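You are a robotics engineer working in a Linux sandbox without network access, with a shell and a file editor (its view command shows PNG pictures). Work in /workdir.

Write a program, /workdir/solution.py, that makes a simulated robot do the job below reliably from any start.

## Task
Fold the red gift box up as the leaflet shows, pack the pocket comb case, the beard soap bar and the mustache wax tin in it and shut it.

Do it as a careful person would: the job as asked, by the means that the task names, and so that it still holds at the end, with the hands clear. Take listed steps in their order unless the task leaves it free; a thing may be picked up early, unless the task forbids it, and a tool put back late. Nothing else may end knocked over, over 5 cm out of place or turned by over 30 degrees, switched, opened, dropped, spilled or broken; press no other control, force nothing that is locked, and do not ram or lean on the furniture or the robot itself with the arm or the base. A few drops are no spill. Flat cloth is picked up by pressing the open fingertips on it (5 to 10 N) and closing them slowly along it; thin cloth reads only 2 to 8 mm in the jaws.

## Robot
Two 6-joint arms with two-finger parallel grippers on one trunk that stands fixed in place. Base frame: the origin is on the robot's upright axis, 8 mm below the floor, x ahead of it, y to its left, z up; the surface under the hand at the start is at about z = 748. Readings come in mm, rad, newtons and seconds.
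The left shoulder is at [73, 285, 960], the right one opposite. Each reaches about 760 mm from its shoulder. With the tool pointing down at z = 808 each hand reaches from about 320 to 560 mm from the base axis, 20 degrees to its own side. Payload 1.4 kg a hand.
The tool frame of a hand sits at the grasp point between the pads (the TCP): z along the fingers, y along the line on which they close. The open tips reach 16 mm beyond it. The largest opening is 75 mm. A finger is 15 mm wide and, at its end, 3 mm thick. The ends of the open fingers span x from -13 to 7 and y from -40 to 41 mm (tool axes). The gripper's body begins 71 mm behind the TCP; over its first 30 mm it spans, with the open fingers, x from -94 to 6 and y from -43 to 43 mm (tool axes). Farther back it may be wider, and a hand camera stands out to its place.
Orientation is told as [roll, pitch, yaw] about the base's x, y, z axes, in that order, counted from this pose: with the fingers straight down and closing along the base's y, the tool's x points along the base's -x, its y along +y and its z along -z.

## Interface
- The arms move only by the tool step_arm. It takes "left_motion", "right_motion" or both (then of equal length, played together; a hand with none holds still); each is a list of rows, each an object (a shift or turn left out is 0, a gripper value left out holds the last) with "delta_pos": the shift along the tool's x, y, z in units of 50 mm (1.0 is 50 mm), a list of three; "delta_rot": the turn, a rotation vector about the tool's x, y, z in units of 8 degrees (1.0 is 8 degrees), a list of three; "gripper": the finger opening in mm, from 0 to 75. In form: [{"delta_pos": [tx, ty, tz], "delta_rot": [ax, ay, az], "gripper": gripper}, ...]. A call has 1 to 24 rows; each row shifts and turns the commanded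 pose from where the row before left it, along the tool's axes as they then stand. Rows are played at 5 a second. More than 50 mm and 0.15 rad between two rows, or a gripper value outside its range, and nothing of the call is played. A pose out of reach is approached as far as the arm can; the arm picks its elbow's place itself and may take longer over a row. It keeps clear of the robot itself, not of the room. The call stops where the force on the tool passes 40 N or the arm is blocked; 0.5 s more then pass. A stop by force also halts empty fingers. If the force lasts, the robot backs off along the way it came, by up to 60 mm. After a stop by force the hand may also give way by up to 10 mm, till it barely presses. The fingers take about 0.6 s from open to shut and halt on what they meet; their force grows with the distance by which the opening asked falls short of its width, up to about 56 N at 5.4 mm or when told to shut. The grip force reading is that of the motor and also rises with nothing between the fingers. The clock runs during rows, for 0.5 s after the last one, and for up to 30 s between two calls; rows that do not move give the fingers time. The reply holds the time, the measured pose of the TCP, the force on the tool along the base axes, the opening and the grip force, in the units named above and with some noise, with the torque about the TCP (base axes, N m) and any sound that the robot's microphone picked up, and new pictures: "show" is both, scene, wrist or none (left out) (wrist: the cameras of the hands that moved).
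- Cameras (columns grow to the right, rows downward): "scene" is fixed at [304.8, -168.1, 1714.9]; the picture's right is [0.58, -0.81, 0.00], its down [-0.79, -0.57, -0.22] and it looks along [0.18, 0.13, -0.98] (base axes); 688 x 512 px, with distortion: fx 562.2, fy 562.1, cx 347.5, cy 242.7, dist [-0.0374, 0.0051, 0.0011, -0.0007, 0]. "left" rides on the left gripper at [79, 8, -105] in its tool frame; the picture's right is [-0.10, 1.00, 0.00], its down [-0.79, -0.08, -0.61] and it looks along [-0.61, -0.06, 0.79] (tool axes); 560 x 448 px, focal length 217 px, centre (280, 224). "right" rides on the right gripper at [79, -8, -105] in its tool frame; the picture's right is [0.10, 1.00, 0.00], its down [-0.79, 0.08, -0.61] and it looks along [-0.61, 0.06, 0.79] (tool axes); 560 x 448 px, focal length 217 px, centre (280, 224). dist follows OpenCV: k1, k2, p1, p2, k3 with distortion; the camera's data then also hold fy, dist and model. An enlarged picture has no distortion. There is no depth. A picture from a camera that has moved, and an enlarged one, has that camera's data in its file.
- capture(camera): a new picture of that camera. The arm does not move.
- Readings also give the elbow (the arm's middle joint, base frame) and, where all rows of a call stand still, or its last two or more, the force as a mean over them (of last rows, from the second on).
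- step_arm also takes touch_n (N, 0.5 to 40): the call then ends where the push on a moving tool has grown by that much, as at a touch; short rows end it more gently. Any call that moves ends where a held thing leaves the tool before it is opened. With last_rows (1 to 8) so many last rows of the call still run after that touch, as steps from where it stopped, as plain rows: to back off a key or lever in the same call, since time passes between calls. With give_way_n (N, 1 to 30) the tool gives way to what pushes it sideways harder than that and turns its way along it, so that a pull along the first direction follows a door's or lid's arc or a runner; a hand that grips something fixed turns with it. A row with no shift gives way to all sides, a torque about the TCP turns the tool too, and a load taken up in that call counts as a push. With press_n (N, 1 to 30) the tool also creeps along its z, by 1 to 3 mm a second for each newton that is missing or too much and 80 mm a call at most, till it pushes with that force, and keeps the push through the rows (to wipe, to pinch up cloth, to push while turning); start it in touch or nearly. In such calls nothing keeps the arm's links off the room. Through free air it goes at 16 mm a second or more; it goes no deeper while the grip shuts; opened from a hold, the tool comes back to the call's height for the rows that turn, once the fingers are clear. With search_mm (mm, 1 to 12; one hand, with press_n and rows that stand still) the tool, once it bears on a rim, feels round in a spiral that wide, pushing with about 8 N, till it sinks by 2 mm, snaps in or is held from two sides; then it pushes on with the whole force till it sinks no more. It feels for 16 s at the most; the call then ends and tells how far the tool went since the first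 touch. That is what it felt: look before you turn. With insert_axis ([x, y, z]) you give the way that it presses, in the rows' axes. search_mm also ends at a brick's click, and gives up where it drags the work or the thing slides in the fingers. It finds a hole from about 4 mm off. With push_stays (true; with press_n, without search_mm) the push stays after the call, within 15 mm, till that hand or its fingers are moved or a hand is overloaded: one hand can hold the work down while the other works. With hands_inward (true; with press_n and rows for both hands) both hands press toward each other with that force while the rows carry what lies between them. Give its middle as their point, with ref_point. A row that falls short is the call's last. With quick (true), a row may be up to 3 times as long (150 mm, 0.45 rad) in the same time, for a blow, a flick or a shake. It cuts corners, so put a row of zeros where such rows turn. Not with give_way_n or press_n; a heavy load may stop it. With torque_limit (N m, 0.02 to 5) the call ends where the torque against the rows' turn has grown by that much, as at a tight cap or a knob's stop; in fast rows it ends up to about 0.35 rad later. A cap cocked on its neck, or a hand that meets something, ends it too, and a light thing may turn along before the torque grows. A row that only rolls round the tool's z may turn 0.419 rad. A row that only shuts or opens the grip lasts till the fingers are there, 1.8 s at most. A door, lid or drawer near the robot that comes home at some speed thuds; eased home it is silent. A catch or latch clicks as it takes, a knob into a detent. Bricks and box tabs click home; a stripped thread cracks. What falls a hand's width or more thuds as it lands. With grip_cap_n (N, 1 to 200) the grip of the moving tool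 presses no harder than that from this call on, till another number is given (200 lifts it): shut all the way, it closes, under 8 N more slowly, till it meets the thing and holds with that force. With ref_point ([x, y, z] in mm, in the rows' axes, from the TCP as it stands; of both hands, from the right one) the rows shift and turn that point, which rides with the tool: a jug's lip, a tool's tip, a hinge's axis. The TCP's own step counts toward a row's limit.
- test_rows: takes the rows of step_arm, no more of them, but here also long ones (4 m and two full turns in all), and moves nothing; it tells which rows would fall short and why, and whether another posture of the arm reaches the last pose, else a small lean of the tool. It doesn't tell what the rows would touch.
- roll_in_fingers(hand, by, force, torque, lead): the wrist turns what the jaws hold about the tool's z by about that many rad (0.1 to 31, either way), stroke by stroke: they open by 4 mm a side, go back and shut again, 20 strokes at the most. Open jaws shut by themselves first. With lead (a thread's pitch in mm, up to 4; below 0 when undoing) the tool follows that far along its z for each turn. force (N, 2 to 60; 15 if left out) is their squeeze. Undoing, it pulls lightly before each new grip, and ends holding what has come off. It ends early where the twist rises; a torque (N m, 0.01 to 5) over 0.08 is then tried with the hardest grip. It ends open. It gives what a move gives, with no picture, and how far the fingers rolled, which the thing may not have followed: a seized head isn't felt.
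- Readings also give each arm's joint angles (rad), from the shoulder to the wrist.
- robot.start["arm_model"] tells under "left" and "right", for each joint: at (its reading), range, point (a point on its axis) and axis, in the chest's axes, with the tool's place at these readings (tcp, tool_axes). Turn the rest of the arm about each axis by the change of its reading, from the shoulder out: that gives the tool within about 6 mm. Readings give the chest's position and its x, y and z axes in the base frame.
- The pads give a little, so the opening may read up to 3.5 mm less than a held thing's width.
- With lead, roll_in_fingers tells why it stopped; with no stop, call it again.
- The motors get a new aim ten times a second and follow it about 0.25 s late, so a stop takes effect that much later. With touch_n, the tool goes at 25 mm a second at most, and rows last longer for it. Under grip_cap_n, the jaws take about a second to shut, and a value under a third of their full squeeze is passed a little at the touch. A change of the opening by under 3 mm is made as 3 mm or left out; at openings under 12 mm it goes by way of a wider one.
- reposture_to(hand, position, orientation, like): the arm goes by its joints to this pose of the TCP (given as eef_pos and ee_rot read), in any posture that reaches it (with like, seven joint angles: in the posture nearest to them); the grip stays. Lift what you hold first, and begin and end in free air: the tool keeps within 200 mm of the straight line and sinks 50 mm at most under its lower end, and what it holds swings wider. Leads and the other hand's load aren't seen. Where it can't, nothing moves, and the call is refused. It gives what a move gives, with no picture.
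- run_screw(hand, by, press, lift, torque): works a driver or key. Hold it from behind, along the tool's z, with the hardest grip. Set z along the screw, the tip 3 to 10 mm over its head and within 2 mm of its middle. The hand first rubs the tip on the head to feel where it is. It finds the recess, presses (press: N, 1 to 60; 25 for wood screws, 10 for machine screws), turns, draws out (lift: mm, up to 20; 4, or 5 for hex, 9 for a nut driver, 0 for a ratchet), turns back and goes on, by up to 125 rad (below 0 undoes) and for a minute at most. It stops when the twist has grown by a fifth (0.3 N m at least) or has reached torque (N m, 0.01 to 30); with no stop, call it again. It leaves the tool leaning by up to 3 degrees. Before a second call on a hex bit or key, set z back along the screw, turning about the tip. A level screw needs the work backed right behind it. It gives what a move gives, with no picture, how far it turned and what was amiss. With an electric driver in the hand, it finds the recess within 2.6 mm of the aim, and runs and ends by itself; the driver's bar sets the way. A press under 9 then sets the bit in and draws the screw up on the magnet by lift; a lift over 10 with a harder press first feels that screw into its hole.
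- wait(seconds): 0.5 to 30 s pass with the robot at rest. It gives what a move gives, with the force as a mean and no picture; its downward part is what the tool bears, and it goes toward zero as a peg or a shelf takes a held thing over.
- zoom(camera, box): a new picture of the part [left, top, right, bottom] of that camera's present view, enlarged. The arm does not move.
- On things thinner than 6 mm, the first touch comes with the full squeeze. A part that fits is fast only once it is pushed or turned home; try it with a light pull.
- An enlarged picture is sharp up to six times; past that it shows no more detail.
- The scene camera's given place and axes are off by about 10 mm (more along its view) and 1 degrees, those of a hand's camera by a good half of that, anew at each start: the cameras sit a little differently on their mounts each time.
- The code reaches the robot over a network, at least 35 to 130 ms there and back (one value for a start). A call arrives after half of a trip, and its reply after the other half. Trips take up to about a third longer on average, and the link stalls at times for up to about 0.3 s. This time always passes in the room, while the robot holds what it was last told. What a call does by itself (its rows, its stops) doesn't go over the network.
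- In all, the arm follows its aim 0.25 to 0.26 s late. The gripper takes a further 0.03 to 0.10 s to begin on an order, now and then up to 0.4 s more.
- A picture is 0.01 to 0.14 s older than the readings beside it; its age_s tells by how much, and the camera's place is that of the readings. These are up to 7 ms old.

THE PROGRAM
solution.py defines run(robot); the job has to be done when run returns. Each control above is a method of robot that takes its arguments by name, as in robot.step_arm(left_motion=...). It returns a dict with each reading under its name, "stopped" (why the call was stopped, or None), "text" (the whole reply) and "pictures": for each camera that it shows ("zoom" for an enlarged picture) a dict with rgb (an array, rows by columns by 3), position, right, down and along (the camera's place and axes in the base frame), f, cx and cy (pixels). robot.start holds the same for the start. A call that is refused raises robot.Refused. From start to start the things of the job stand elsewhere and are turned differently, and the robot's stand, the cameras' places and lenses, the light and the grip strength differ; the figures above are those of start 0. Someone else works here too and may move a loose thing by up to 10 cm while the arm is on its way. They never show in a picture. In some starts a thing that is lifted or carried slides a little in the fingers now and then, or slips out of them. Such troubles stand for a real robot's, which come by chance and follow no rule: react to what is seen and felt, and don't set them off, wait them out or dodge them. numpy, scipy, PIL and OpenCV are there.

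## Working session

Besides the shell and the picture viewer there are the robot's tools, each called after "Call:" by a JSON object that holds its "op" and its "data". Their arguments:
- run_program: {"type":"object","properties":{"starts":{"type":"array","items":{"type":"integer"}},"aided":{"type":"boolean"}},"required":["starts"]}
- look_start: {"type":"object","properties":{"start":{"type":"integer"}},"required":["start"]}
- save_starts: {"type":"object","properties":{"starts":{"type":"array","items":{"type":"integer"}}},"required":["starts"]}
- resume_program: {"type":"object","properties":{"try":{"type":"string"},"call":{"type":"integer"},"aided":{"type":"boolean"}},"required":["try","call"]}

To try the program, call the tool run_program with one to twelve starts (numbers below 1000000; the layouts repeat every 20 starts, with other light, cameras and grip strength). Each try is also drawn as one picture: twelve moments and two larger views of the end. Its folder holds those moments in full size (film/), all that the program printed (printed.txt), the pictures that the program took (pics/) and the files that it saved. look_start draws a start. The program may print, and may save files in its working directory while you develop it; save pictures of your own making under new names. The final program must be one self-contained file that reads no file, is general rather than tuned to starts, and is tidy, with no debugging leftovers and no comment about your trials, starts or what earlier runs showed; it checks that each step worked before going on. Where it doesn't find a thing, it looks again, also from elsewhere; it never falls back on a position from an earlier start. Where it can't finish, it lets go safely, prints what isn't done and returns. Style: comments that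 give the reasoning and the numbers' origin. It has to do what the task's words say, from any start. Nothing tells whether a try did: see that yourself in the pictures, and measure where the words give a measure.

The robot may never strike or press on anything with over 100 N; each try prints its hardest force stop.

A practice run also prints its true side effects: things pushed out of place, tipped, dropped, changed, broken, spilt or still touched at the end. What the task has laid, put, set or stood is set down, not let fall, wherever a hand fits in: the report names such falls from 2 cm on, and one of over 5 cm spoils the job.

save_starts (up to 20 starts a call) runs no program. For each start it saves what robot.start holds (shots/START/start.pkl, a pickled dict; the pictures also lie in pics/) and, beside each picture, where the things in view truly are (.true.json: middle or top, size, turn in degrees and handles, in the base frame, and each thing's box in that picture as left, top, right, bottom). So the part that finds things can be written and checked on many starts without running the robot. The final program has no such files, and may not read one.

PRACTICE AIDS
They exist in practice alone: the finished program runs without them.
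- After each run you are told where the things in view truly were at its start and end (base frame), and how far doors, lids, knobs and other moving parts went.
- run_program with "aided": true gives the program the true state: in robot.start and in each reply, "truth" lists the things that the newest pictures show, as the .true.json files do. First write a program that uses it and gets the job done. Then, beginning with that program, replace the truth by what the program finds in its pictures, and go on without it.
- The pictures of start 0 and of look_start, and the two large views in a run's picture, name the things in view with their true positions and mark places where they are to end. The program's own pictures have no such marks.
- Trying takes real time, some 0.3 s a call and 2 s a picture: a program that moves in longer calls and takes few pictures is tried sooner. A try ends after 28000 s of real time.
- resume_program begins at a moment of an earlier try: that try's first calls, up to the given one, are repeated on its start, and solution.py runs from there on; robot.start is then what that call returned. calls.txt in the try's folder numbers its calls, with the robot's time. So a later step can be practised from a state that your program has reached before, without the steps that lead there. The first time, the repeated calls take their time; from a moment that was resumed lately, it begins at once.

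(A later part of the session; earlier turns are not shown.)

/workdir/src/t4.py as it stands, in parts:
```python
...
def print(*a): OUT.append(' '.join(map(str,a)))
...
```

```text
truly, parts that move: red gift box front wall turns from 90 (shut) to 0 (open) degrees: 0 at the start, 0 to 152.3 on the way, 89.3 at the end; red gift box left outer wall turns from 90 (shut) to 0 (open) degrees: -0 at the start, -0.1 to 90.5 on the way, 89.6 at the end; red gift box left front ear turns from 90 (shut) to 0 (open) degrees: -0 at the start, -27.6 to 157.2 on the way, 89.6 at the end; red gift box left wall top turns from 90 (shut) to 0 (open) degrees: 0 at the start, -1 to 103.4 on the way, 96.3 at the end; red gift box back wall turns from 90 (shut) to 0 (open) degrees: -0 at the start, -0 to 152.3 on the way, 91 at the end; red gift box left back ear turns from 90 (shut) to 0 (open) degrees: 0 at the start, -27.6 to 158.9 on the way, 89.6 at the end; red gift box right inner wall turns from 90 (shut) to 0 (open) degrees: 0 at the start, 0 to 106.7 on the way, 84.1 at the end; red gift box left inner wall turns from 90 (shut) to 0 (open) degrees: 0 at the start, 0 to 106.8 on the way, 83.8 at the end
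The box is folded, packed and shut.

start 223: the program ran to its end; ended at 2936 s after 1501 calls; force stops 0; side effects: none; picture: runs/165_start223/film.png
truly, at the start (base frame, mm): red gift box middle [444.0, 45.0, 748.0], turned 85.0 degrees; pocket comb case middle [342.0, -272.0, 755.0], turned 20.0 degrees; red gift box inside top [440.0, 46.0, 749.0], turned 85.0 degrees; beard soap bar middle [235.0, -166.0, 756.0], turned -73.0 degrees; mustache wax tin middle [283.0, 230.0, 756.0], turned 34.0 degrees; red gift box lid middle [276.0, 61.0, 748.0], turned to -0.0 degrees (shut 90.0, open 0.0); red gift box tuck flap middle [195.0, 68.0, 748.0], turned to -0.0 degrees (shut 90.0, open 0.0); red gift box left lid wing middle [265.0, -40.0, 748.0], turned to 0.0 degrees (shut 90.0, open 0.0); red gift box right lid wing middle [283.0, 162.0, 748.0], turned to 0.0 degrees (shut 90.0, open 0.0); red gift box back wall middle [359.0, 53.0, 748.0], turned to -0.0 degrees (shut 90.0, open 0.0); red gift box left back ear middle [351.0, -57.0, 748.0], turned to 0.0 degrees (shut 90.0, open 0.0); red gift box right back ear middle [371.0, 163.0, 748.0], turned to 0.0 degrees (shut 90.0, open 0.0); red gift box left wall top middle [430.0, -103.0, 748.0], turned to 0.0 degrees (shut 90.0, open 0.0); red gift box left inner wall middle [428.0, -134.0, 748.0], turned to 0.0 degrees (shut 90.0, open 0.0); red gift box left outer wall middle [433.0, -72.0, 748.0], turned to -0.0 degrees (shut 90.0, open 0.0); red gift box right outer wall middle [455.0, 162.0, 748.0], turned to -0.0 degrees (shut 90.0, open 0.0)
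truly, at the end (base frame, mm): red gift box middle [390.0, 3.0, 748.0], turned -94.0 degrees; red gift box inside top [394.0, 2.0, 749.0], turned -94.0 degrees; mustache wax tin middle [414.0, 44.0, 758.0], turned 118.0 degrees; red gift box left wall top middle [396.0, 89.0, 805.0], turned to 95.3 degrees (shut 90.0, open 0.0); red gift box right wall top middle [384.0, -83.0, 805.0], turned to 95.3 degrees (shut 90.0, open 0.0); red gift box left front ear middle [364.0, 91.0, 775.0], turned to 89.5 degrees (shut 90.0, open 0.0); red gift box right front ear middle [353.0, -81.0, 775.0], turned to 89.5 degrees (shut 90.0, open 0.0); red gift box left outer wall middle [396.0, 91.0, 777.0], turned to 89.6 degrees (shut 90.0, open 0.0); red gift box right outer wall middle [384.0, -86.0, 777.0], turned to 89.6 degrees (shut 90.0, open 0.0); red gift box left inner wall middle [396.0, 86.0, 777.0], turned to 83.9 degrees (shut 90.0, open 0.0); red gift box right lid wing middle [384.0, -77.0, 783.0], turned to 89.8 degrees (shut 90.0, open 0.0); red gift box right inner wall middle [385.0, -81.0, 777.0], turned to 84.2 degrees (shut 90.0, open 0.0); red gift box right back ear middle [415.0, -85.0, 775.0], turned to 89.5 degrees (shut 90.0, open 0.0); red gift box left back ear middle [427.0, 87.0, 775.0], turned to 89.5 degrees (shut 90.0, open 0.0); red gift box front wall middle [334.0, 6.0, 776.0], turned to 89.4 degrees (shut 90.0, open 0.0); red gift box lid middle [390.0, 3.0, 805.0], turned to 90.1 degrees (shut 90.0, open 0.0)
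truly, parts that move: red gift box lid turns from 90 (shut) to 0 (open) degrees: -0 at the start, -2 to 91.2 on the way, 90.1 at the end; red gift box tuck flap turns from 90 (shut) to 0 (open) degrees: -0 at the start, -2.9 to 134.2 on the way, 89.5 at the end; red gift box left lid wing turns from 90 (shut) to 0 (open) degrees: 0 at the start, -0.2 to 156.2 on the way, 92.4 at the end; red gift box right lid wing turns from 90 (shut) to 0 (open) degrees: 0 at the start, -0.6 to 152.1 on the way, 89.8 at the end; red gift box back wall turns from 90 (shut) to 0 (open) degrees: -0 at the start, -0.1 to 153 on the way, 90.9 at the end; red gift box left back ear turns from 90 (shut) to 0 (open) degrees: 0 at the start, -28.5 to 156.6 on the way, 89.5 at the end; red gift box right back ear turns from 90 (shut) to 0 (open) degrees: 0 at the start, -31.3 to 156.6 on the way, 89.5 at the end; red gift box left wall top turns from 90 (shut) to 0 (open) degrees: 0 at the start, -0.7 to 97.4 on the way, 95.3 at the end
move the soap bar aside: the soap bar had to be drawn within reach
The box is folded, packed and shut.

start 224: the program ran to its end; ended at 1977 s after 1171 calls; force stops 0; side effects: none; picture: runs/165_start224/film.png
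truly, at the start (base frame, mm): red gift box middle [353.0, -10.0, 744.0], turned -66.0 degrees; pocket comb case middle [558.0, -299.0, 751.0], turned 145.0 degrees; red gift box inside top [357.0, -9.0, 745.0], turned -66.0 degrees; beard soap bar middle [425.0, -281.0, 753.0], turned 122.0 degrees; mustache wax tin middle [389.0, 324.0, 752.0], turned -144.0 degrees; red gift box right front ear middle [323.0, -145.0, 744.0], turned to -0.0 degrees (shut 90.0, open 0.0); red gift box left outer wall middle [305.0, 97.0, 744.0], turned to -0.0 degrees (shut 90.0, open 0.0); red gift box left wall top middle [292.0, 125.0, 744.0], turned to 0.0 degrees (shut 90.0, open 0.0); red gift box left front ear middle [232.0, 56.0, 744.0], turned to -0.0 degrees (shut 90.0, open 0.0); red gift box left inner wall middle [279.0, 153.0, 744.0], turned to 0.0 degrees (shut 90.0, open 0.0); red gift box right inner wall middle [427.0, -174.0, 744.0], turned to 0.0 degrees (shut 90.0, open 0.0); red gift box right wall top middle [415.0, -146.0, 744.0], turned to 0.0 degrees (shut 90.0, open 0.0); red gift box right outer wall middle [402.0, -117.0, 744.0], turned to -0.0 degrees (shut 90.0, open 0.0); red gift box left back ear middle [384.0, 125.0, 744.0], turned to 0.0 degrees (shut 90.0, open 0.0); red gift box front wall middle [276.0, -45.0, 744.0], turned to 0.0 degrees (shut 90.0, open 0.0); red gift box back wall middle [431.0, 25.0, 744.0], turned to -0.0 degrees (shut 90.0, open 0.0)
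truly, at the end (base frame, mm): red gift box middle [396.0, -3.0, 744.0], turned -93.0 degrees; pocket comb case middle [380.0, -12.0, 753.0], turned -94.0 degrees; red gift box inside top [400.0, -3.0, 745.0], turned -93.0 degrees; mustache wax tin middle [427.0, 42.0, 754.0], turned -89.0 degrees; red gift box right wall top middle [391.0, -89.0, 802.0], turned to 94.8 degrees (shut 90.0, open 0.0); red gift box left wall top middle [401.0, 84.0, 802.0], turned to 96.4 degrees (shut 90.0, open 0.0); red gift box left front ear middle [369.0, 85.0, 772.0], turned to 89.5 degrees (shut 90.0, open 0.0); red gift box right outer wall middle [391.0, -91.0, 774.0], turned to 89.6 degrees (shut 90.0, open 0.0); red gift box right inner wall middle [391.0, -86.0, 774.0], turned to 84.8 degrees (shut 90.0, open 0.0); red gift box right lid wing middle [391.0, -82.0, 779.0], turned to 92.2 degrees (shut 90.0, open 0.0); red gift box left outer wall middle [401.0, 86.0, 774.0], turned to 89.6 degrees (shut 90.0, open 0.0); red gift box left lid wing middle [400.0, 77.0, 779.0], turned to 90.1 degrees (shut 90.0, open 0.0); red gift box left inner wall middle [401.0, 81.0, 773.0], turned to 83.9 degrees (shut 90.0, open 0.0); red gift box right back ear middle [422.0, -90.0, 772.0], turned to 89.5 degrees (shut 90.0, open 0.0); red gift box left back ear middle [432.0, 82.0, 772.0], turned to 89.5 degrees (shut 90.0, open 0.0); red gift box lid middle [396.0, -3.0, 800.0], turned to 91.3 degrees (shut 90.0, open 0.0)
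truly, parts that move: red gift box right front ear turns from 90 (shut) to 0 (open) degrees: -0 at the start, -27.6 to 157.1 on the way, 89.5 at the end; red gift box left outer wall turns from 90 (shut) to 0 (open) degrees: -0 at the start, -0 to 90.5 on the way, 89.6 at the end; red gift box left wall top turns from 90 (shut) to 0 (open) degrees: 0 at the start, -0.8 to 102.9 on the way, 96.4 at the end; red gift box left front ear turns from 90 (shut) to 0 (open) degrees: -0 at the start, -27.6 to 156.8 on the way, 89.5 at the end; red gift box left inner wall turns from 90 (shut) to 0 (open) degrees: 0 at the start, 0 to 105 on the way, 83.9 at the end; red gift box right inner wall turns from 90 (shut) to 0 (open) degrees: 0 at the start, 0 to 111.5 on the way, 84.8 at the end; red gift box right wall top turns from 90 (shut) to 0 (open) degrees: 0 at the start, -0.9 to 101.5 on the way, 94.8 at the end; red gift box right outer wall turns from 90 (shut) to 0 (open) degrees: -0 at the start, -2 to 90.5 on the way, 89.6 at the end
The box is folded, packed and shut.

start 225: the program ran to its end; ended at 2309 s after 1269 calls; force stops 0; side effects: none; picture: runs/165_start225/film.png
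truly, at the start (base frame, mm): red gift box middle [305.0, -30.0, 733.0], turned -110.0 degrees; pocket comb case middle [344.0, -309.0, 740.0], turned -39.0 degrees; red gift box inside top [309.0, -31.0, 734.0], turned -110.0 degrees; beard soap bar middle [491.0, -230.0, 742.0], turned -38.0 degrees; mustache wax tin middle [349.0, 317.0, 741.0], turned 9.0 degrees; red gift box left outer wall middle [345.0, 81.0, 733.0], turned to -0.0 degrees (shut 90.0, open 0.0); red gift box left wall top middle [355.0, 110.0, 733.0], turned to 0.0 degrees (shut 90.0, open 0.0); red gift box left front ear middle [264.0, 102.0, 733.0], turned to -0.0 degrees (shut 90.0, open 0.0); red gift box left inner wall middle [366.0, 139.0, 733.0], turned to 0.0 degrees (shut 90.0, open 0.0); red gift box left back ear middle [421.0, 46.0, 733.0], turned to 0.0 degrees (shut 90.0, open 0.0); red gift box front wall middle [226.0, -2.0, 733.0], turned to 0.0 degrees (shut 90.0, open 0.0); red gift box back wall middle [385.0, -59.0, 733.0], turned to -0.0 degrees (shut 90.0, open 0.0); red gift box right back ear middle [347.0, -162.0, 733.0], turned to 0.0 degrees (shut 90.0, open 0.0); red gift box right inner wall middle [245.0, -199.0, 733.0], turned to 0.0 degrees (shut 90.0, open 0.0); red gift box left lid wing middle [500.0, 9.0, 733.0], turned to 0.0 degrees (shut 90.0, open 0.0); red gift box right wall top middle [255.0, -170.0, 733.0], turned to 0.0 degrees (shut 90.0, open 0.0)
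truly, at the end (base frame, mm): red gift box middle [394.0, 2.0, 733.0], turned -92.0 degrees; red gift box inside top [398.0, 2.0, 734.0], turned -92.0 degrees; beard soap bar middle [416.0, -35.0, 744.0], turned 91.0 degrees; mustache wax tin middle [417.0, 44.0, 743.0], turned 65.0 degrees; red gift box left wall top middle [397.0, 88.0, 791.0], turned to 96.3 degrees (shut 90.0, open 0.0); red gift box right wall top middle [392.0, -85.0, 791.0], turned to 95.6 degrees (shut 90.0, open 0.0); red gift box left front ear middle [365.0, 89.0, 761.0], turned to 89.5 degrees (shut 90.0, open 0.0); red gift box left outer wall middle [397.0, 90.0, 762.0], turned to 89.6 degrees (shut 90.0, open 0.0); red gift box right outer wall middle [392.0, -87.0, 762.0], turned to 89.6 degrees (shut 90.0, open 0.0); red gift box left lid wing middle [396.0, 82.0, 767.0], turned to 89.7 degrees (shut 90.0, open 0.0); red gift box left inner wall middle [397.0, 85.0, 762.0], turned to 83.9 degrees (shut 90.0, open 0.0); red gift box right lid wing middle [391.0, -78.0, 767.0], turned to 91.0 degrees (shut 90.0, open 0.0); red gift box right inner wall middle [392.0, -82.0, 762.0], turned to 84.2 degrees (shut 90.0, open 0.0); red gift box left back ear middle [428.0, 87.0, 760.0], turned to 89.5 degrees (shut 90.0, open 0.0); red gift box right back ear middle [422.0, -85.0, 760.0], turned to 89.5 degrees (shut 90.0, open 0.0); red gift box lid middle [394.0, 2.0, 789.0], turned to 91.0 degrees (shut 90.0, open 0.0)
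truly, parts that move: red gift box left outer wall turns from 90 (shut) to 0 (open) degrees: -0 at the start, -0 to 90.5 on the way, 89.6 at the end; red gift box left wall top turns from 90 (shut) to 0 (open) degrees: 0 at the start, -1.2 to 100.9 on the way, 96.3 at the end; red gift box left front ear turns from 90 (shut) to 0 (open) degrees: -0 at the start, -27.5 to 157.6 on the way, 89.5 at the end; red gift box left inner wall turns from 90 (shut) to 0 (open) degrees: 0 at the start, 0 to 103.9 on the way, 83.9 at the end; red gift box left back ear turns from 90 (shut) to 0 (open) degrees: 0 at the start, -27.6 to 155.8 on the way, 89.5 at the end; red gift box front wall turns from 90 (shut) to 0 (open) degrees: 0 at the start, 0 to 152.8 on the way, 89.3 at the end; red gift box back wall turns from 90 (shut) to 0 (open) degrees: -0 at the start, -0 to 152.6 on the way, 91.1 at the end; red gift box right back ear turns from 90 (shut) to 0 (open) degrees: 0 at the start, -29.8 to 158.7 on the way, 89.5 at the end
The box is folded, packed and shut.

start 230: the program ran to its end; ended at 2807 s after 1451 calls; force stops 0; side effects: none; picture: runs/165_start230/film.png
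truly, at the start (base frame, mm): red gift box middle [346.0, 60.0, 732.0], turned -110.0 degrees; pocket comb case middle [451.0, -203.0, 739.0], turned -157.0 degrees; red gift box inside top [350.0, 59.0, 733.0], turned -110.0 degrees; beard soap bar middle [345.0, -346.0, 741.0], turned -72.0 degrees; mustache wax tin middle [405.0, 336.0, 740.0], turned -1.0 degrees; red gift box front wall middle [267.0, 89.0, 732.0], turned to 0.0 degrees (shut 90.0, open 0.0); red gift box right back ear middle [387.0, -72.0, 732.0], turned to 0.0 degrees (shut 90.0, open 0.0); red gift box left front ear middle [306.0, 193.0, 732.0], turned to -0.0 degrees (shut 90.0, open 0.0); red gift box right inner wall middle [285.0, -108.0, 732.0], turned to 0.0 degrees (shut 90.0, open 0.0); red gift box left outer wall middle [387.0, 171.0, 732.0], turned to -0.0 degrees (shut 90.0, open 0.0); red gift box right wall top middle [295.0, -79.0, 732.0], turned to 0.0 degrees (shut 90.0, open 0.0); red gift box right outer wall middle [306.0, -50.0, 732.0], turned to -0.0 degrees (shut 90.0, open 0.0); red gift box right lid wing middle [472.0, -94.0, 732.0], turned to 0.0 degrees (shut 90.0, open 0.0); red gift box left wall top middle [398.0, 200.0, 732.0], turned to 0.0 degrees (shut 90.0, open 0.0); red gift box back wall middle [426.0, 31.0, 732.0], turned to -0.0 degrees (shut 90.0, open 0.0); red gift box right front ear middle [230.0, -15.0, 732.0], turned to -0.0 degrees (shut 90.0, open 0.0)
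truly, at the end (base frame, mm): red gift box middle [398.0, 5.0, 732.0], turned -92.0 degrees; pocket comb case middle [383.0, -6.0, 741.0], turned -87.0 degrees; red gift box inside top [402.0, 5.0, 733.0], turned -92.0 degrees; mustache wax tin middle [424.0, 49.0, 742.0], turned 161.0 degrees; red gift box left wall top middle [401.0, 91.0, 790.0], turned to 96.2 degrees (shut 90.0, open 0.0); red gift box right wall top middle [395.0, -81.0, 790.0], turned to 95.8 degrees (shut 90.0, open 0.0); red gift box left front ear middle [369.0, 92.0, 760.0], turned to 89.5 degrees (shut 90.0, open 0.0); red gift box left outer wall middle [401.0, 93.0, 761.0], turned to 89.6 degrees (shut 90.0, open 0.0); red gift box right outer wall middle [395.0, -83.0, 761.0], turned to 89.6 degrees (shut 90.0, open 0.0); red gift box left lid wing middle [400.0, 85.0, 766.0], turned to 91.3 degrees (shut 90.0, open 0.0); red gift box left inner wall middle [401.0, 89.0, 761.0], turned to 83.8 degrees (shut 90.0, open 0.0); red gift box right inner wall middle [395.0, -79.0, 761.0], turned to 84.0 degrees (shut 90.0, open 0.0); red gift box right lid wing middle [395.0, -74.0, 766.0], turned to 92.5 degrees (shut 90.0, open 0.0); red gift box right back ear middle [426.0, -82.0, 759.0], turned to 89.5 degrees (shut 90.0, open 0.0); red gift box left back ear middle [432.0, 90.0, 759.0], turned to 89.5 degrees (shut 90.0, open 0.0); red gift box lid middle [398.0, 5.0, 788.0], turned to 91.2 degrees (shut 90.0, open 0.0)
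truly, parts that move: red gift box front wall turns from 90 (shut) to 0 (open) degrees: 0 at the start, 0 to 154.7 on the way, 89.4 at the end; red gift box right back ear turns from 90 (shut) to 0 (open) degrees: 0 at the start, -29 to 162.2 on the way, 89.5 at the end; red gift box left front ear turns from 90 (shut) to 0 (open) degrees: -0 at the start, -34.8 to 156 on the way, 89.5 at the end; red gift box right inner wall turns from 90 (shut) to 0 (open) degrees: 0 at the start, -0.3 to 98 on the way, 84 at the end; red gift box left outer wall turns from 90 (shut) to 0 (open) degrees: -0 at the start, -0 to 90.5 on the way, 89.6 at the end; red gift box right wall top turns from 90 (shut) to 0 (open) degrees: 0 at the start, -0.4 to 103.4 on the way, 95.8 at the end; red gift box right outer wall turns from 90 (shut) to 0 (open) degrees: -0 at the start, -0.5 to 90.5 on the way, 89.6 at the end; red gift box right lid wing turns from 90 (shut) to 0 (open) degrees: 0 at the start, 0 to 156.5 on the way, 92.5 at the end
pack the wax tin: stopped in row 7 (left hand): the held thing left the tool; the commanded pose is now the measured one
pack the wax tin: stopped in row 4 (left hand): the held thing left the tool; the commanded pose is now the measured one
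The box is folded, packed and shut.

start 232: the program ran to its end; ended at 1933 s after 1185 calls; force stops 0; side effects: none; picture: runs/165_start232/film.png
truly, at the start (base frame, mm): red gift box middle [315.0, -67.0, 745.0], turned -98.0 degrees; pocket comb case middle [261.0, -258.0, 754.0], turned -108.0 degrees; red gift box inside top [319.0, -68.0, 746.0], turned -98.0 degrees; beard soap bar middle [401.0, -245.0, 754.0], turned 18.0 degrees; mustache wax tin middle [325.0, 319.0, 753.0], turned -61.0 degrees; red gift box left front ear middle [247.0, 54.0, 745.0], turned to -0.0 degrees (shut 90.0, open 0.0); red gift box right inner wall middle [290.0, -245.0, 745.0], turned to -0.0 degrees (shut 90.0, open 0.0); red gift box right wall top middle [294.0, -214.0, 745.0], turned to -0.0 degrees (shut 90.0, open 0.0); red gift box left outer wall middle [331.0, 49.0, 745.0], turned to -0.0 degrees (shut 90.0, open 0.0); red gift box right back ear middle [382.0, -188.0, 745.0], turned to 0.0 degrees (shut 90.0, open 0.0); red gift box right outer wall middle [299.0, -183.0, 745.0], turned to -0.0 degrees (shut 90.0, open 0.0); red gift box left wall top middle [335.0, 80.0, 745.0], turned to 0.0 degrees (shut 90.0, open 0.0); red gift box front wall middle [231.0, -55.0, 745.0], turned to 0.0 degrees (shut 90.0, open 0.0); red gift box left inner wall middle [340.0, 111.0, 745.0], turned to 0.0 degrees (shut 90.0, open 0.0); red gift box right lid wing middle [470.0, -191.0, 745.0], turned to 0.0 degrees (shut 90.0, open 0.0); red gift box left back ear middle [413.0, 31.0, 745.0], turned to 0.0 degrees (shut 90.0, open 0.0)
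truly, at the end (base frame, mm): red gift box middle [380.0, 4.0, 745.0], turned -92.0 degrees; red gift box inside top [384.0, 4.0, 746.0], turned -92.0 degrees; beard soap bar middle [405.0, -30.0, 756.0], turned 90.0 degrees; mustache wax tin middle [404.0, 50.0, 755.0], turned -6.0 degrees; red gift box left wall top middle [384.0, 90.0, 803.0], turned to 95.5 degrees (shut 90.0, open 0.0); red gift box right wall top middle [377.0, -83.0, 803.0], turned to 95.6 degrees (shut 90.0, open 0.0); red gift box left front ear middle [352.0, 91.0, 773.0], turned to 89.5 degrees (shut 90.0, open 0.0); red gift box left outer wall middle [384.0, 92.0, 775.0], turned to 89.6 degrees (shut 90.0, open 0.0); red gift box right outer wall middle [377.0, -85.0, 775.0], turned to 89.6 degrees (shut 90.0, open 0.0); red gift box left lid wing middle [382.0, 83.0, 780.0], turned to 92.9 degrees (shut 90.0, open 0.0); red gift box left inner wall middle [383.0, 87.0, 774.0], turned to 83.8 degrees (shut 90.0, open 0.0); red gift box right lid wing middle [377.0, -75.0, 780.0], turned to 93.4 degrees (shut 90.0, open 0.0); red gift box right back ear middle [408.0, -84.0, 772.0], turned to 89.5 degrees (shut 90.0, open 0.0); red gift box left back ear middle [414.0, 89.0, 772.0], turned to 89.5 degrees (shut 90.0, open 0.0); red gift box lid middle [380.0, 4.0, 801.0], turned to 91.0 degrees (shut 90.0, open 0.0); red gift box front wall middle [324.0, 6.0, 774.0], turned to 89.3 degrees (shut 90.0, open 0.0)
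truly, parts that move: red gift box left front ear turns from 90 (shut) to 0 (open) degrees: -0 at the start, -33.3 to 157.2 on the way, 89.5 at the end; red gift box right inner wall turns from 90 (shut) to 0 (open) degrees: -0 at the start, -0 to 95.1 on the way, 84.1 at the end; red gift box right wall top turns from 90 (shut) to 0 (open) degrees: -0 at the start, -0.8 to 103.4 on the way, 95.6 at the end; red gift box left outer wall turns from 90 (shut) to 0 (open) degrees: -0 at the start, -0 to 90.5 on the way, 89.6 at the end; red gift box right back ear turns from 90 (shut) to 0 (open) degrees: 0 at the start, -29.3 to 160.9 on the way, 89.5 at the end; red gift box right outer wall turns from 90 (shut) to 0 (open) degrees: -0 at the start, -0.3 to 90.5 on the way, 89.6 at the end; red gift box left wall top turns from 90 (shut) to 0 (open) degrees: 0 at the start, -1.7 to 96.6 on the way, 95.5 at the end; red gift box front wall turns from 90 (shut) to 0 (open) degrees: 0 at the start, 0 to 154.3 on the way, 89.3 at the end
The box is folded, packed and shut.

start 236: the program ran to its end; ended at 1974 s after 1130 calls; force stops 0; side effects: none; picture: runs/165_start236/film.png
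truly, at the start (base frame, mm): red gift box middle [409.0, -161.0, 746.0], turned -93.0 degrees; pocket comb case middle [537.0, -378.0, 753.0], turned -38.0 degrees; red gift box inside top [413.0, -161.0, 747.0], turned -93.0 degrees; beard soap bar middle [374.0, -323.0, 756.0], turned -62.0 degrees; mustache wax tin middle [380.0, 244.0, 754.0], turned -89.0 degrees; red gift box left front ear middle [332.0, -46.0, 746.0], turned to -0.0 degrees (shut 90.0, open 0.0); red gift box left wall top middle [417.0, -12.0, 746.0], turned to 0.0 degrees (shut 90.0, open 0.0); red gift box left inner wall middle [419.0, 19.0, 746.0], turned to 0.0 degrees (shut 90.0, open 0.0); red gift box left outer wall middle [416.0, -43.0, 746.0], turned to -0.0 degrees (shut 90.0, open 0.0); red gift box right front ear middle [320.0, -266.0, 746.0], turned to -0.0 degrees (shut 90.0, open 0.0); red gift box front wall middle [325.0, -156.0, 746.0], turned to 0.0 degrees (shut 90.0, open 0.0); red gift box right outer wall middle [403.0, -278.0, 746.0], turned to -0.0 degrees (shut 90.0, open 0.0); red gift box right wall top middle [401.0, -309.0, 746.0], turned to 0.0 degrees (shut 90.0, open 0.0); red gift box right inner wall middle [399.0, -340.0, 746.0], turned to 0.0 degrees (shut 90.0, open 0.0); red gift box left back ear middle [498.0, -55.0, 746.0], turned to 0.0 degrees (shut 90.0, open 0.0); red gift box right back ear middle [486.0, -275.0, 746.0], turned to -0.0 degrees (shut 90.0, open 0.0)
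truly, at the end (base frame, mm): red gift box middle [392.0, 8.0, 746.0], turned -89.0 degrees; pocket comb case middle [382.0, -9.0, 755.0], turned 92.0 degrees; red gift box inside top [396.0, 8.0, 747.0], turned -89.0 degrees; mustache wax tin middle [420.0, 54.0, 756.0], turned 5.0 degrees; red gift box left wall top middle [391.0, 94.0, 804.0], turned to 96.7 degrees (shut 90.0, open 0.0); red gift box right wall top middle [393.0, -79.0, 804.0], turned to 95.5 degrees (shut 90.0, open 0.0); red gift box left front ear middle [359.0, 93.0, 774.0], turned to 89.5 degrees (shut 90.0, open 0.0); red gift box left outer wall middle [391.0, 96.0, 775.0], turned to 89.6 degrees (shut 90.0, open 0.0); red gift box left inner wall middle [391.0, 92.0, 775.0], turned to 83.6 degrees (shut 90.0, open 0.0); red gift box right outer wall middle [393.0, -81.0, 775.0], turned to 89.6 degrees (shut 90.0, open 0.0); red gift box right lid wing middle [392.0, -70.0, 780.0], turned to 95.0 degrees (shut 90.0, open 0.0); red gift box left back ear middle [422.0, 94.0, 773.0], turned to 89.5 degrees (shut 90.0, open 0.0); red gift box right back ear middle [424.0, -78.0, 773.0], turned to 89.5 degrees (shut 90.0, open 0.0); red gift box lid middle [392.0, 8.0, 802.0], turned to 91.1 degrees (shut 90.0, open 0.0); red gift box front wall middle [335.0, 7.0, 775.0], turned to 89.3 degrees (shut 90.0, open 0.0); red gift box tuck flap middle [337.0, 7.0, 774.0], turned to 88.5 degrees (shut 90.0, open 0.0)
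truly, parts that move: red gift box left front ear turns from 90 (shut) to 0 (open) degrees: -0 at the start, -13.4 to 158.3 on the way, 89.5 at the end; red gift box left wall top turns from 90 (shut) to 0 (open) degrees: 0 at the start, -0.3 to 102.6 on the way, 96.7 at the end; red gift box left inner wall turns from 90 (shut) to 0 (open) degrees: 0 at the start, 0 to 96.5 on the way, 83.6 at the end; red gift box left outer wall turns from 90 (shut) to 0 (open) degrees: -0 at the start, -0 to 90.6 on the way, 89.6 at the end; red gift box right front ear turns from 90 (shut) to 0 (open) degrees: -0 at the start, -18 to 155.9 on the way, 89.5 at the end; red gift box front wall turns from 90 (shut) to 0 (open) degrees: 0 at the start, 0 to 147.3 on the way, 89.3 at the end; red gift box right outer wall turns from 90 (shut) to 0 (open) degrees: -0 at the start, -0.3 to 90.6 on the way, 89.6 at the end; red gift box right wall top turns from 90 (shut) to 0 (open) degrees: 0 at the start, -0.2 to 103.1 on the way, 95.5 at the end
The box is folded, packed and shut.

start 237: the program ran to its end; ended at 2692 s after 1390 calls; force stops 0; side effects: none; picture: runs/165_start237/film.png
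truly, at the start (base frame, mm): red gift box middle [336.0, 39.0, 742.0], turned -112.0 degrees; pocket comb case middle [525.0, -216.0, 749.0], turned 118.0 degrees; red gift box inside top [340.0, 38.0, 743.0], turned -112.0 degrees; beard soap bar middle [420.0, -346.0, 750.0], turned 29.0 degrees; mustache wax tin middle [486.0, 344.0, 750.0], turned 87.0 degrees; red gift box left front ear middle [300.0, 173.0, 742.0], turned to -0.0 degrees (shut 90.0, open 0.0); red gift box left outer wall middle [380.0, 148.0, 742.0], turned to -0.0 degrees (shut 90.0, open 0.0); red gift box front wall middle [257.0, 71.0, 742.0], turned to 0.0 degrees (shut 90.0, open 0.0); red gift box left wall top middle [392.0, 177.0, 742.0], turned to 0.0 degrees (shut 90.0, open 0.0); red gift box right back ear middle [372.0, -95.0, 742.0], turned to 0.0 degrees (shut 90.0, open 0.0); red gift box right lid wing middle [456.0, -119.0, 742.0], turned to 0.0 degrees (shut 90.0, open 0.0); red gift box left inner wall middle [403.0, 206.0, 742.0], turned to 0.0 degrees (shut 90.0, open 0.0); red gift box right inner wall middle [268.0, -127.0, 742.0], turned to 0.0 degrees (shut 90.0, open 0.0); red gift box right wall top middle [280.0, -99.0, 742.0], turned to 0.0 degrees (shut 90.0, open 0.0); red gift box left back ear middle [455.0, 110.0, 742.0], turned to 0.0 degrees (shut 90.0, open 0.0); red gift box right outer wall middle [292.0, -70.0, 742.0], turned to -0.0 degrees (shut 90.0, open 0.0)
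truly, at the end (base frame, mm): red gift box middle [400.0, 3.0, 742.0], turned -94.0 degrees; pocket comb case middle [389.0, -16.0, 751.0], turned -92.0 degrees; red gift box inside top [404.0, 3.0, 743.0], turned -94.0 degrees; mustache wax tin middle [432.0, 45.0, 752.0], turned 145.0 degrees; red gift box right wall top middle [395.0, -83.0, 800.0], turned to 96.3 degrees (shut 90.0, open 0.0); red gift box left wall top middle [406.0, 89.0, 800.0], turned to 95.4 degrees (shut 90.0, open 0.0); red gift box left front ear middle [374.0, 91.0, 770.0], turned to 89.6 degrees (shut 90.0, open 0.0); red gift box right outer wall middle [395.0, -85.0, 771.0], turned to 89.6 degrees (shut 90.0, open 0.0); red gift box left outer wall middle [406.0, 91.0, 771.0], turned to 89.6 degrees (shut 90.0, open 0.0); red gift box right lid wing middle [394.0, -76.0, 776.0], turned to 90.9 degrees (shut 90.0, open 0.0); red gift box right inner wall middle [395.0, -80.0, 771.0], turned to 83.4 degrees (shut 90.0, open 0.0); red gift box left lid wing middle [404.0, 82.0, 777.0], turned to 93.4 degrees (shut 90.0, open 0.0); red gift box left inner wall middle [406.0, 86.0, 771.0], turned to 84.0 degrees (shut 90.0, open 0.0); red gift box right back ear middle [426.0, -85.0, 769.0], turned to 89.5 degrees (shut 90.0, open 0.0); red gift box left back ear middle [437.0, 87.0, 769.0], turned to 89.9 degrees (shut 90.0, open 0.0); red gift box lid middle [400.0, 3.0, 798.0], turned to 90.8 degrees (shut 90.0, open 0.0)
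truly, parts that move: red gift box left front ear turns from 90 (shut) to 0 (open) degrees: -0 at the start, -34.9 to 158.2 on the way, 89.6 at the end; red gift box left outer wall turns from 90 (shut) to 0 (open) degrees: -0 at the start, -0.6 to 90.6 on the way, 89.6 at the end; red gift box front wall turns from 90 (shut) to 0 (open) degrees: 0 at the start, 0 to 154.6 on the way, 89.4 at the end; red gift box left wall top turns from 90 (shut) to 0 (open) degrees: 0 at the start, -0.7 to 100.9 on the way, 95.4 at the end; red gift box right back ear turns from 90 (shut) to 0 (open) degrees: 0 at the start, -28.5 to 160.9 on the way, 89.5 at the end; red gift box right lid wing turns from 90 (shut) to 0 (open) degrees: 0 at the start, -1.9 to 153.8 on the way, 90.9 at the end; red gift box left inner wall turns from 90 (shut) to 0 (open) degrees: 0 at the start, -0.1 to 109.5 on the way, 84 at the end; red gift box right inner wall turns from 90 (shut) to 0 (open) degrees: 0 at the start, 0 to 96.3 on the way, 83.4 at the end
The box is folded, packed and shut.

start 238: the program ran to its end; ended at 2062 s after 1230 calls; force stops 0; side effects: none; picture: runs/165_start238/film.png
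truly, at the start (base frame, mm): red gift box middle [350.0, -30.0, 744.0], turned -68.0 degrees; pocket comb case middle [589.0, -249.0, 751.0], turned 133.0 degrees; red gift box inside top [354.0, -29.0, 745.0], turned -68.0 degrees; beard soap bar middle [295.0, -218.0, 754.0], turned -118.0 degrees; mustache wax tin middle [449.0, 312.0, 752.0], turned 2.0 degrees; red gift box left wall top middle [295.0, 108.0, 744.0], turned to -0.0 degrees (shut 90.0, open 0.0); red gift box left outer wall middle [307.0, 79.0, 744.0], turned to -0.0 degrees (shut 90.0, open 0.0); red gift box left inner wall middle [283.0, 137.0, 744.0], turned to 0.0 degrees (shut 90.0, open 0.0); red gift box right front ear middle [314.0, -164.0, 744.0], turned to -0.0 degrees (shut 90.0, open 0.0); red gift box right wall top middle [406.0, -168.0, 744.0], turned to 0.0 degrees (shut 90.0, open 0.0); red gift box right outer wall middle [394.0, -139.0, 744.0], turned to -0.0 degrees (shut 90.0, open 0.0); red gift box left back ear middle [387.0, 104.0, 744.0], turned to 0.0 degrees (shut 90.0, open 0.0); red gift box right inner wall middle [417.0, -197.0, 744.0], turned to 0.0 degrees (shut 90.0, open 0.0); red gift box left front ear middle [232.0, 42.0, 744.0], turned to -0.0 degrees (shut 90.0, open 0.0); red gift box front wall middle [272.0, -62.0, 744.0], turned to -0.0 degrees (shut 90.0, open 0.0); red gift box right back ear middle [469.0, -102.0, 744.0], turned to 0.0 degrees (shut 90.0, open 0.0)
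truly, at the end (base frame, mm): red gift box middle [390.0, 1.0, 744.0], turned -92.0 degrees; pocket comb case middle [366.0, -9.0, 753.0], turned -94.0 degrees; red gift box inside top [394.0, 1.0, 745.0], turned -92.0 degrees; mustache wax tin middle [413.0, 42.0, 754.0], turned 60.0 degrees; red gift box left wall top middle [394.0, 87.0, 802.0], turned to 95.8 degrees (shut 90.0, open 0.0); red gift box right wall top middle [386.0, -85.0, 802.0], turned to 95.6 degrees (shut 90.0, open 0.0); red gift box left front ear middle [362.0, 88.0, 772.0], turned to 89.5 degrees (shut 90.0, open 0.0); red gift box left outer wall middle [394.0, 89.0, 774.0], turned to 89.6 degrees (shut 90.0, open 0.0); red gift box left lid wing middle [392.0, 81.0, 779.0], turned to 90.2 degrees (shut 90.0, open 0.0); red gift box right outer wall middle [386.0, -88.0, 774.0], turned to 89.6 degrees (shut 90.0, open 0.0); red gift box left inner wall middle [393.0, 84.0, 774.0], turned to 83.6 degrees (shut 90.0, open 0.0); red gift box right inner wall middle [386.0, -83.0, 774.0], turned to 84.2 degrees (shut 90.0, open 0.0); red gift box right lid wing middle [386.0, -78.0, 779.0], turned to 91.8 degrees (shut 90.0, open 0.0); red gift box left back ear middle [424.0, 86.0, 771.0], turned to 89.5 degrees (shut 90.0, open 0.0); red gift box right back ear middle [417.0, -86.0, 771.0], turned to 89.5 degrees (shut 90.0, open 0.0); red gift box front wall middle [334.0, 3.0, 773.0], turned to 89.3 degrees (shut 90.0, open 0.0)
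truly, parts that move: red gift box left wall top turns from 90 (shut) to 0 (open) degrees: -0 at the start, -0.7 to 100.4 on the way, 95.8 at the end; red gift box left outer wall turns from 90 (shut) to 0 (open) degrees: -0 at the start, -0 to 90.5 on the way, 89.6 at the end; red gift box left inner wall turns from 90 (shut) to 0 (open) degrees: 0 at the start, -0.3 to 106.5 on the way, 83.6 at the end; red gift box right front ear turns from 90 (shut) to 0 (open) degrees: -0 at the start, -36.4 to 156.8 on the way, 89.5 at the end; red gift box right wall top turns from 90 (shut) to 0 (open) degrees: 0 at the start, -0.5 to 102.9 on the way, 95.6 at the end; red gift box right outer wall turns from 90 (shut) to 0 (open) degrees: -0 at the start, -2.4 to 90.5 on the way, 89.6 at the end; red gift box left back ear turns from 90 (shut) to 0 (open) degrees: 0 at the start, -27.6 to 159.5 on the way, 89.5 at the end; red gift box right inner wall turns from 90 (shut) to 0 (open) degrees: 0 at the start, -0.4 to 106.2 on the way, 84.2 at the end
pack the soap bar: the soap bar had to be drawn within reach
pack the soap bar: stopped in row 10 (right hand): the held thing left the tool; the commanded pose is now the measured one
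The box is folded, packed and shut.

start 239: the program ran to its end; ended at 1907 s after 1164 calls; force stops 0; side effects: none; picture: runs/165_start239/film.png
truly, at the start (base frame, mm): red gift box middle [467.0, -38.0, 741.0], turned -26.0 degrees; pocket comb case middle [472.0, -350.0, 748.0], turned 34.0 degrees; red gift box inside top [468.0, -34.0, 742.0], turned -26.0 degrees; beard soap bar middle [339.0, -330.0, 749.0], turned -79.0 degrees; mustache wax tin middle [354.0, 196.0, 749.0], turned -78.0 degrees; red gift box left inner wall middle [305.0, 41.0, 741.0], turned to 0.0 degrees (shut 90.0, open 0.0); red gift box left wall top middle [333.0, 28.0, 741.0], turned to 0.0 degrees (shut 90.0, open 0.0); red gift box left back ear middle [404.0, 86.0, 741.0], turned to 0.0 degrees (shut 90.0, open 0.0); red gift box left outer wall middle [361.0, 14.0, 741.0], turned to -0.0 degrees (shut 90.0, open 0.0); red gift box left lid wing middle [450.0, 160.0, 741.0], turned to 0.0 degrees (shut 90.0, open 0.0); red gift box left front ear middle [331.0, -64.0, 741.0], turned to -0.0 degrees (shut 90.0, open 0.0); red gift box back wall middle [504.0, 39.0, 741.0], turned to -0.0 degrees (shut 90.0, open 0.0); red gift box front wall middle [429.0, -114.0, 741.0], turned to 0.0 degrees (shut 90.0, open 0.0); red gift box lid middle [541.0, 114.0, 741.0], turned to -0.0 degrees (shut 90.0, open 0.0); red gift box right front ear middle [529.0, -161.0, 741.0], turned to -0.0 degrees (shut 90.0, open 0.0); red gift box tuck flap middle [576.0, 187.0, 741.0], turned to -0.0 degrees (shut 90.0, open 0.0)
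truly, at the end (base frame, mm): red gift box middle [396.0, -3.0, 741.0], turned -89.0 degrees; red gift box inside top [400.0, -3.0, 742.0], turned -89.0 degrees; mustache wax tin middle [415.0, 41.0, 751.0], turned -19.0 degrees; red gift box left wall top middle [395.0, 83.0, 798.0], turned to 96.3 degrees (shut 90.0, open 0.0); red gift box right wall top middle [397.0, -89.0, 798.0], turned to 95.8 degrees (shut 90.0, open 0.0); red gift box left front ear middle [364.0, 83.0, 768.0], turned to 89.5 degrees (shut 90.0, open 0.0); red gift box right front ear middle [365.0, -89.0, 768.0], turned to 89.5 degrees (shut 90.0, open 0.0); red gift box left outer wall middle [395.0, 86.0, 770.0], turned to 89.6 degrees (shut 90.0, open 0.0); red gift box left inner wall middle [395.0, 81.0, 770.0], turned to 84.0 degrees (shut 90.0, open 0.0); red gift box left lid wing middle [395.0, 76.0, 775.0], turned to 92.5 degrees (shut 90.0, open 0.0); red gift box right outer wall middle [397.0, -91.0, 770.0], turned to 89.6 degrees (shut 90.0, open 0.0); red gift box right inner wall middle [397.0, -86.0, 770.0], turned to 83.9 degrees (shut 90.0, open 0.0); red gift box right lid wing middle [396.0, -82.0, 775.0], turned to 92.3 degrees (shut 90.0, open 0.0); red gift box left back ear middle [426.0, 84.0, 767.0], turned to 89.5 degrees (shut 90.0, open 0.0); red gift box lid middle [396.0, -3.0, 797.0], turned to 91.0 degrees (shut 90.0, open 0.0); red gift box front wall middle [340.0, -3.0, 769.0], turned to 89.2 degrees (shut 90.0, open 0.0)
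truly, parts that move: red gift box left inner wall turns from 90 (shut) to 0 (open) degrees: 0 at the start, 0 to 110.6 on the way, 84 at the end; red gift box left wall top turns from 90 (shut) to 0 (open) degrees: 0 at the start, -1.2 to 103.2 on the way, 96.3 at the end; red gift box left back ear turns from 90 (shut) to 0 (open) degrees: 0 at the start, -27.6 to 160 on the way, 89.5 at the end; red gift box left outer wall turns from 90 (shut) to 0 (open) degrees: -0 at the start, -0 to 90.5 on the way, 89.6 at the end; red gift box left lid wing turns from 90 (shut) to 0 (open) degrees: 0 at the start, -0.2 to 156.6 on the way, 92.5 at the end; red gift box left front ear turns from 90 (shut) to 0 (open) degrees: -0 at the start, -27.5 to 155.5 on the way, 89.5 at the end; red gift box back wall turns from 90 (shut) to 0 (open) degrees: -0 at the start, -0 to 152.5 on the way, 91.2 at the end; red gift box front wall turns from 90 (shut) to 0 (open) degrees: 0 at the start, 0 to 152.9 on the way, 89.2 at the end
The box is folded, packed and shut.
```

```bash
cd /workdir; ls runs/165_start220 runs/165_start220/film; ls runs/165_start220/pics | tail -8
```

```text
runs/165_start220:
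calls.txt
film
film.png
pics
printed.txt
solution.py

runs/165_start220/film:
00_0s.png
01_57s.png
02_111s.png
03_183s.png
04_289s.png
05_454s.png
06_707s.png
07_874s.png
08_1080s.png
09_1329s.png
10_1634s.png
11_1921s.png
984_zoom.json
984_zoom.png
985_zoom.json
985_zoom.png
987_zoom.json
987_zoom.png
988_zoom.json
988_zoom.png
```

View /workdir/runs/165_start230/film.png

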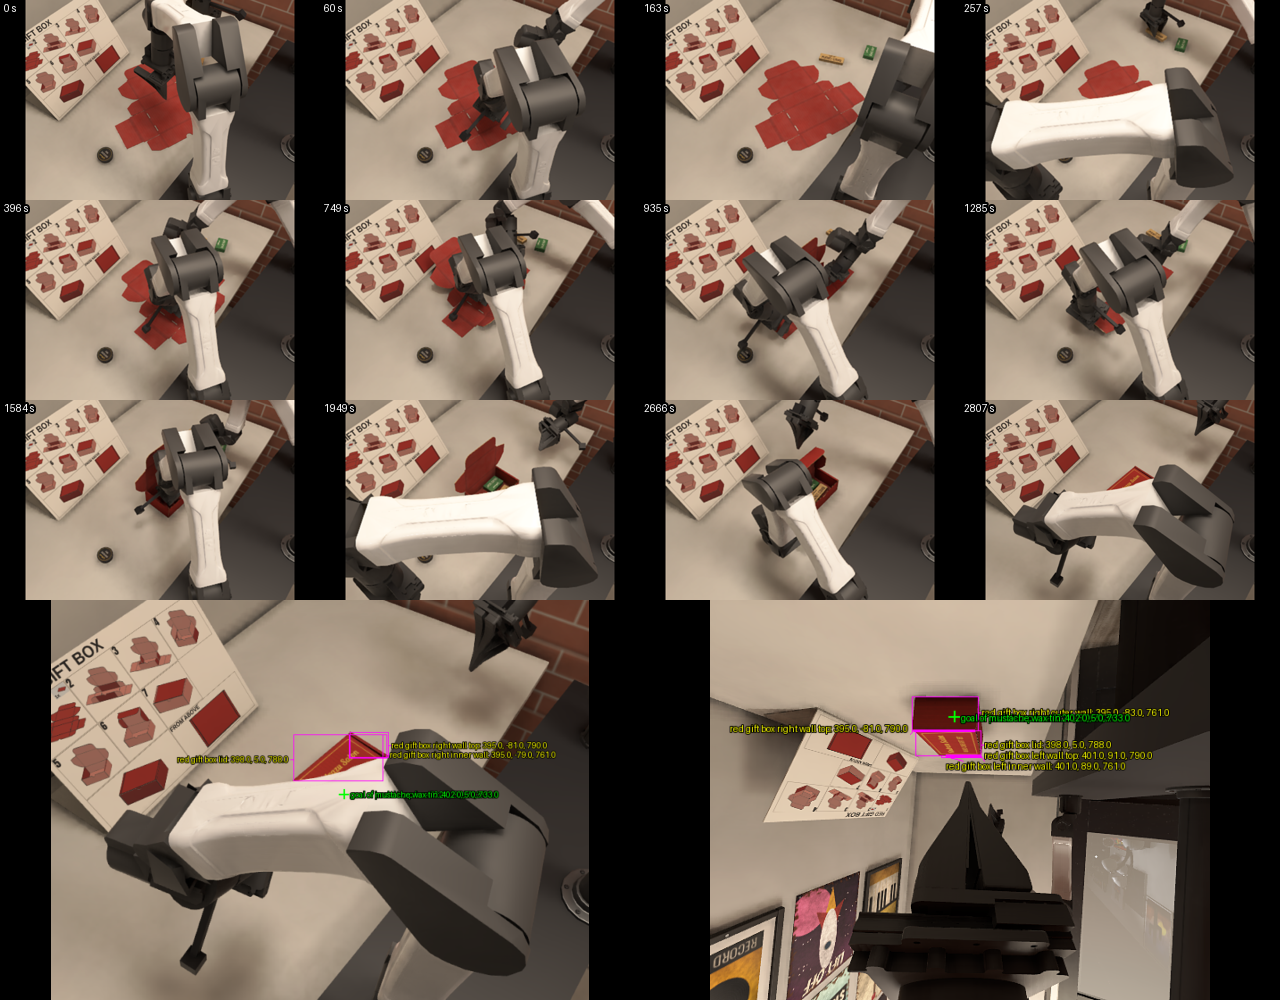

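```bash
cd /workdir; cat src/sheet.py; python3 - <<'E'
import glob,re,os
for s in (220,230):
    fs=sorted(glob.glob(f'runs/165_start{s}/pics/*.png'),key=lambda f:int(os.path.basename(f).split('_')[0]))
    print(len(fs),[os.path.basename(f) for f in fs[-60:]])
E
```

```text
# python3 sheet.py run first last cols out : one scene picture per look of a plain try
import glob,cv2,numpy as np,sys
run,a,b,c,out=sys.argv[1],int(sys.argv[2]),int(sys.argv[3]),int(sys.argv[4]),sys.argv[5]
ims=[];last=-99
for f in sorted(glob.glob(f'/workdir/runs/{run}/pics/*_zoom.png'),key=lambda f:int(f.split('/')[-1].split('_')[0])):
    n=int(f.split('/')[-1].split('_')[0]); i=cv2.imread(f)
    if a<=n<=b and i.shape[1]>600 and n-last>4:
        last=n; w=1500//c; i=cv2.resize(i,(w,int(w*.75)),interpolation=cv2.INTER_AREA); cv2.putText(i,str(n),(3,14),0,.5,(255,0,0),1); ims.append(i)
while len(ims)%c: ims.append(ims[0]*0)
cv2.imwrite(f'/workdir/v/{out}.png',np.vstack([np.hstack(ims[i:i+c]) for i in range(0,len(ims),c)]))
189 ['876_zoom.png', '877_zoom.png', '878_zoom.png', '880_zoom.png', '881_zoom.png', '883_zoom.png', '884_zoom.png', '901_zoom.png', '926_zoom.png', '927_zoom.png', '928_zoom.png', '930_zoom.png', '931_zoom.png', '933_zoom.png', '934_zoom.png', '949_zoom.png', '974_zoom.png', '975_zoom.png', '976_zoom.png', '978_zoom.png', '979_zoom.png', '981_zoom.png', '982_zoom.png', '984_zoom.png', '985_zoom.png', '987_zoom.png', '988_zoom.png', '1009_zoom.png', '1010_zoom.png', '1011_zoom.png', '1013_zoom.png', '1014_zoom.png', '1016_zoom.png', '1017_zoom.png', '1019_zoom.png', '1020_zoom.png', '1022_zoom.png', '1023_zoom.png', '1025_zoom.png', '1026_zoom.png', '1028_zoom.png', '1029_zoom.png', '1045_zoom.png', '1046_zoom.png', '1047_zoom.png', '1064_zoom.png', '1065_zoom.png', '1066_zoom.png',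 '1098_zoom.png', '1099_zoom.png', '1100_zoom.png', '1122_zoom.png', '1123_zoom.png', '1124_zoom.png', '1150_zoom.png', '1151_zoom.png', '1152_zoom.png', '1166_zoom.png', '1167_zoom.png', '1168_zoom.png']
226 ['1222_zoom.png', '1226_zoom.png', '1228_zoom.png', '1252_zoom.png', '1254_zoom.png', '1255_zoom.png', '1259_zoom.png', '1262_zoom.png', '1285_zoom.png', '1287_zoom.png', '1288_zoom.png', '1291_zoom.png', '1293_zoom.png', '1294_zoom.png', '1295_zoom.png', '1297_zoom.png', '1298_zoom.png', '1299_zoom.png', '1300_zoom.png', '1302_zoom.png', '1303_zoom.png', '1304_zoom.png', '1305_zoom.png', '1307_zoom.png', '1308_zoom.png', '1309_zoom.png', '1310_zoom.png', '1312_zoom.png', '1313_zoom.png', '1333_zoom.png', '1335_zoom.png', '1336_zoom.png', '1339_zoom.png', '1341_zoom.png', '1344_zoom.png', '1347_zoom.png', '1351_zoom.png', '1354_zoom.png', '1358_zoom.png', '1360_zoom.png', '1363_zoom.png', '1366_zoom.png', '1384_zoom.png', '1387_zoom.png', '1388_zoom.png', '1405_zoom.png', '1407_zoom.png', '1408_zoom.png', '1441_zoom.png', '1443_zoom.png', '1444_zoom.png', '1470_zoom.png', '1472_zoom.png', '1473_zoom.png', '1504_zoom.png', '1506_zoom.png', '1507_zoom.png', '1520_zoom.png', '1523_zoom.png', '1524_zoom.png']
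```

```bash
cd /workdir; cat > src/ends.py <<'E'
# python3 ends.py run out : packed (7th look from the end) and end picture of each try
import glob,cv2,numpy as np,sys,os
run,out=sys.argv[1],sys.argv[2]
ims=[]
for d in sorted(glob.glob(f'/workdir/runs/{run}_start*')):
    fs=sorted(glob.glob(d+'/pics/*_zoom.png'),key=lambda f:int(os.path.basename(f).split('_')[0]))[-70:]
    looks=[];last=-99
    for f in fs:
        n=int(os.path.basename(f).split('_')[0]); i=cv2.imread(f)
        if i.shape[1]>600:
            if n-last>12: looks.append(i)
            last=n
    for k in (-7,-1):
        i=cv2.resize(looks[max(k,-len(looks))],(260,195),interpolation=cv2.INTER_AREA); cv2.putText(i,d[-3:],(3,14),0,.5,(255,0,0),1); ims.append(i)
c=6
while len(ims)%c: ims.append(ims[0]*0)
cv2.imwrite(f'/workdir/v/{out}.png',np.vstack([np.hstack(ims[i:i+c]) for i in range(0,len(ims),c)]))
E
python3 src/ends.py 165 ends165
```

```text
(no output)
```

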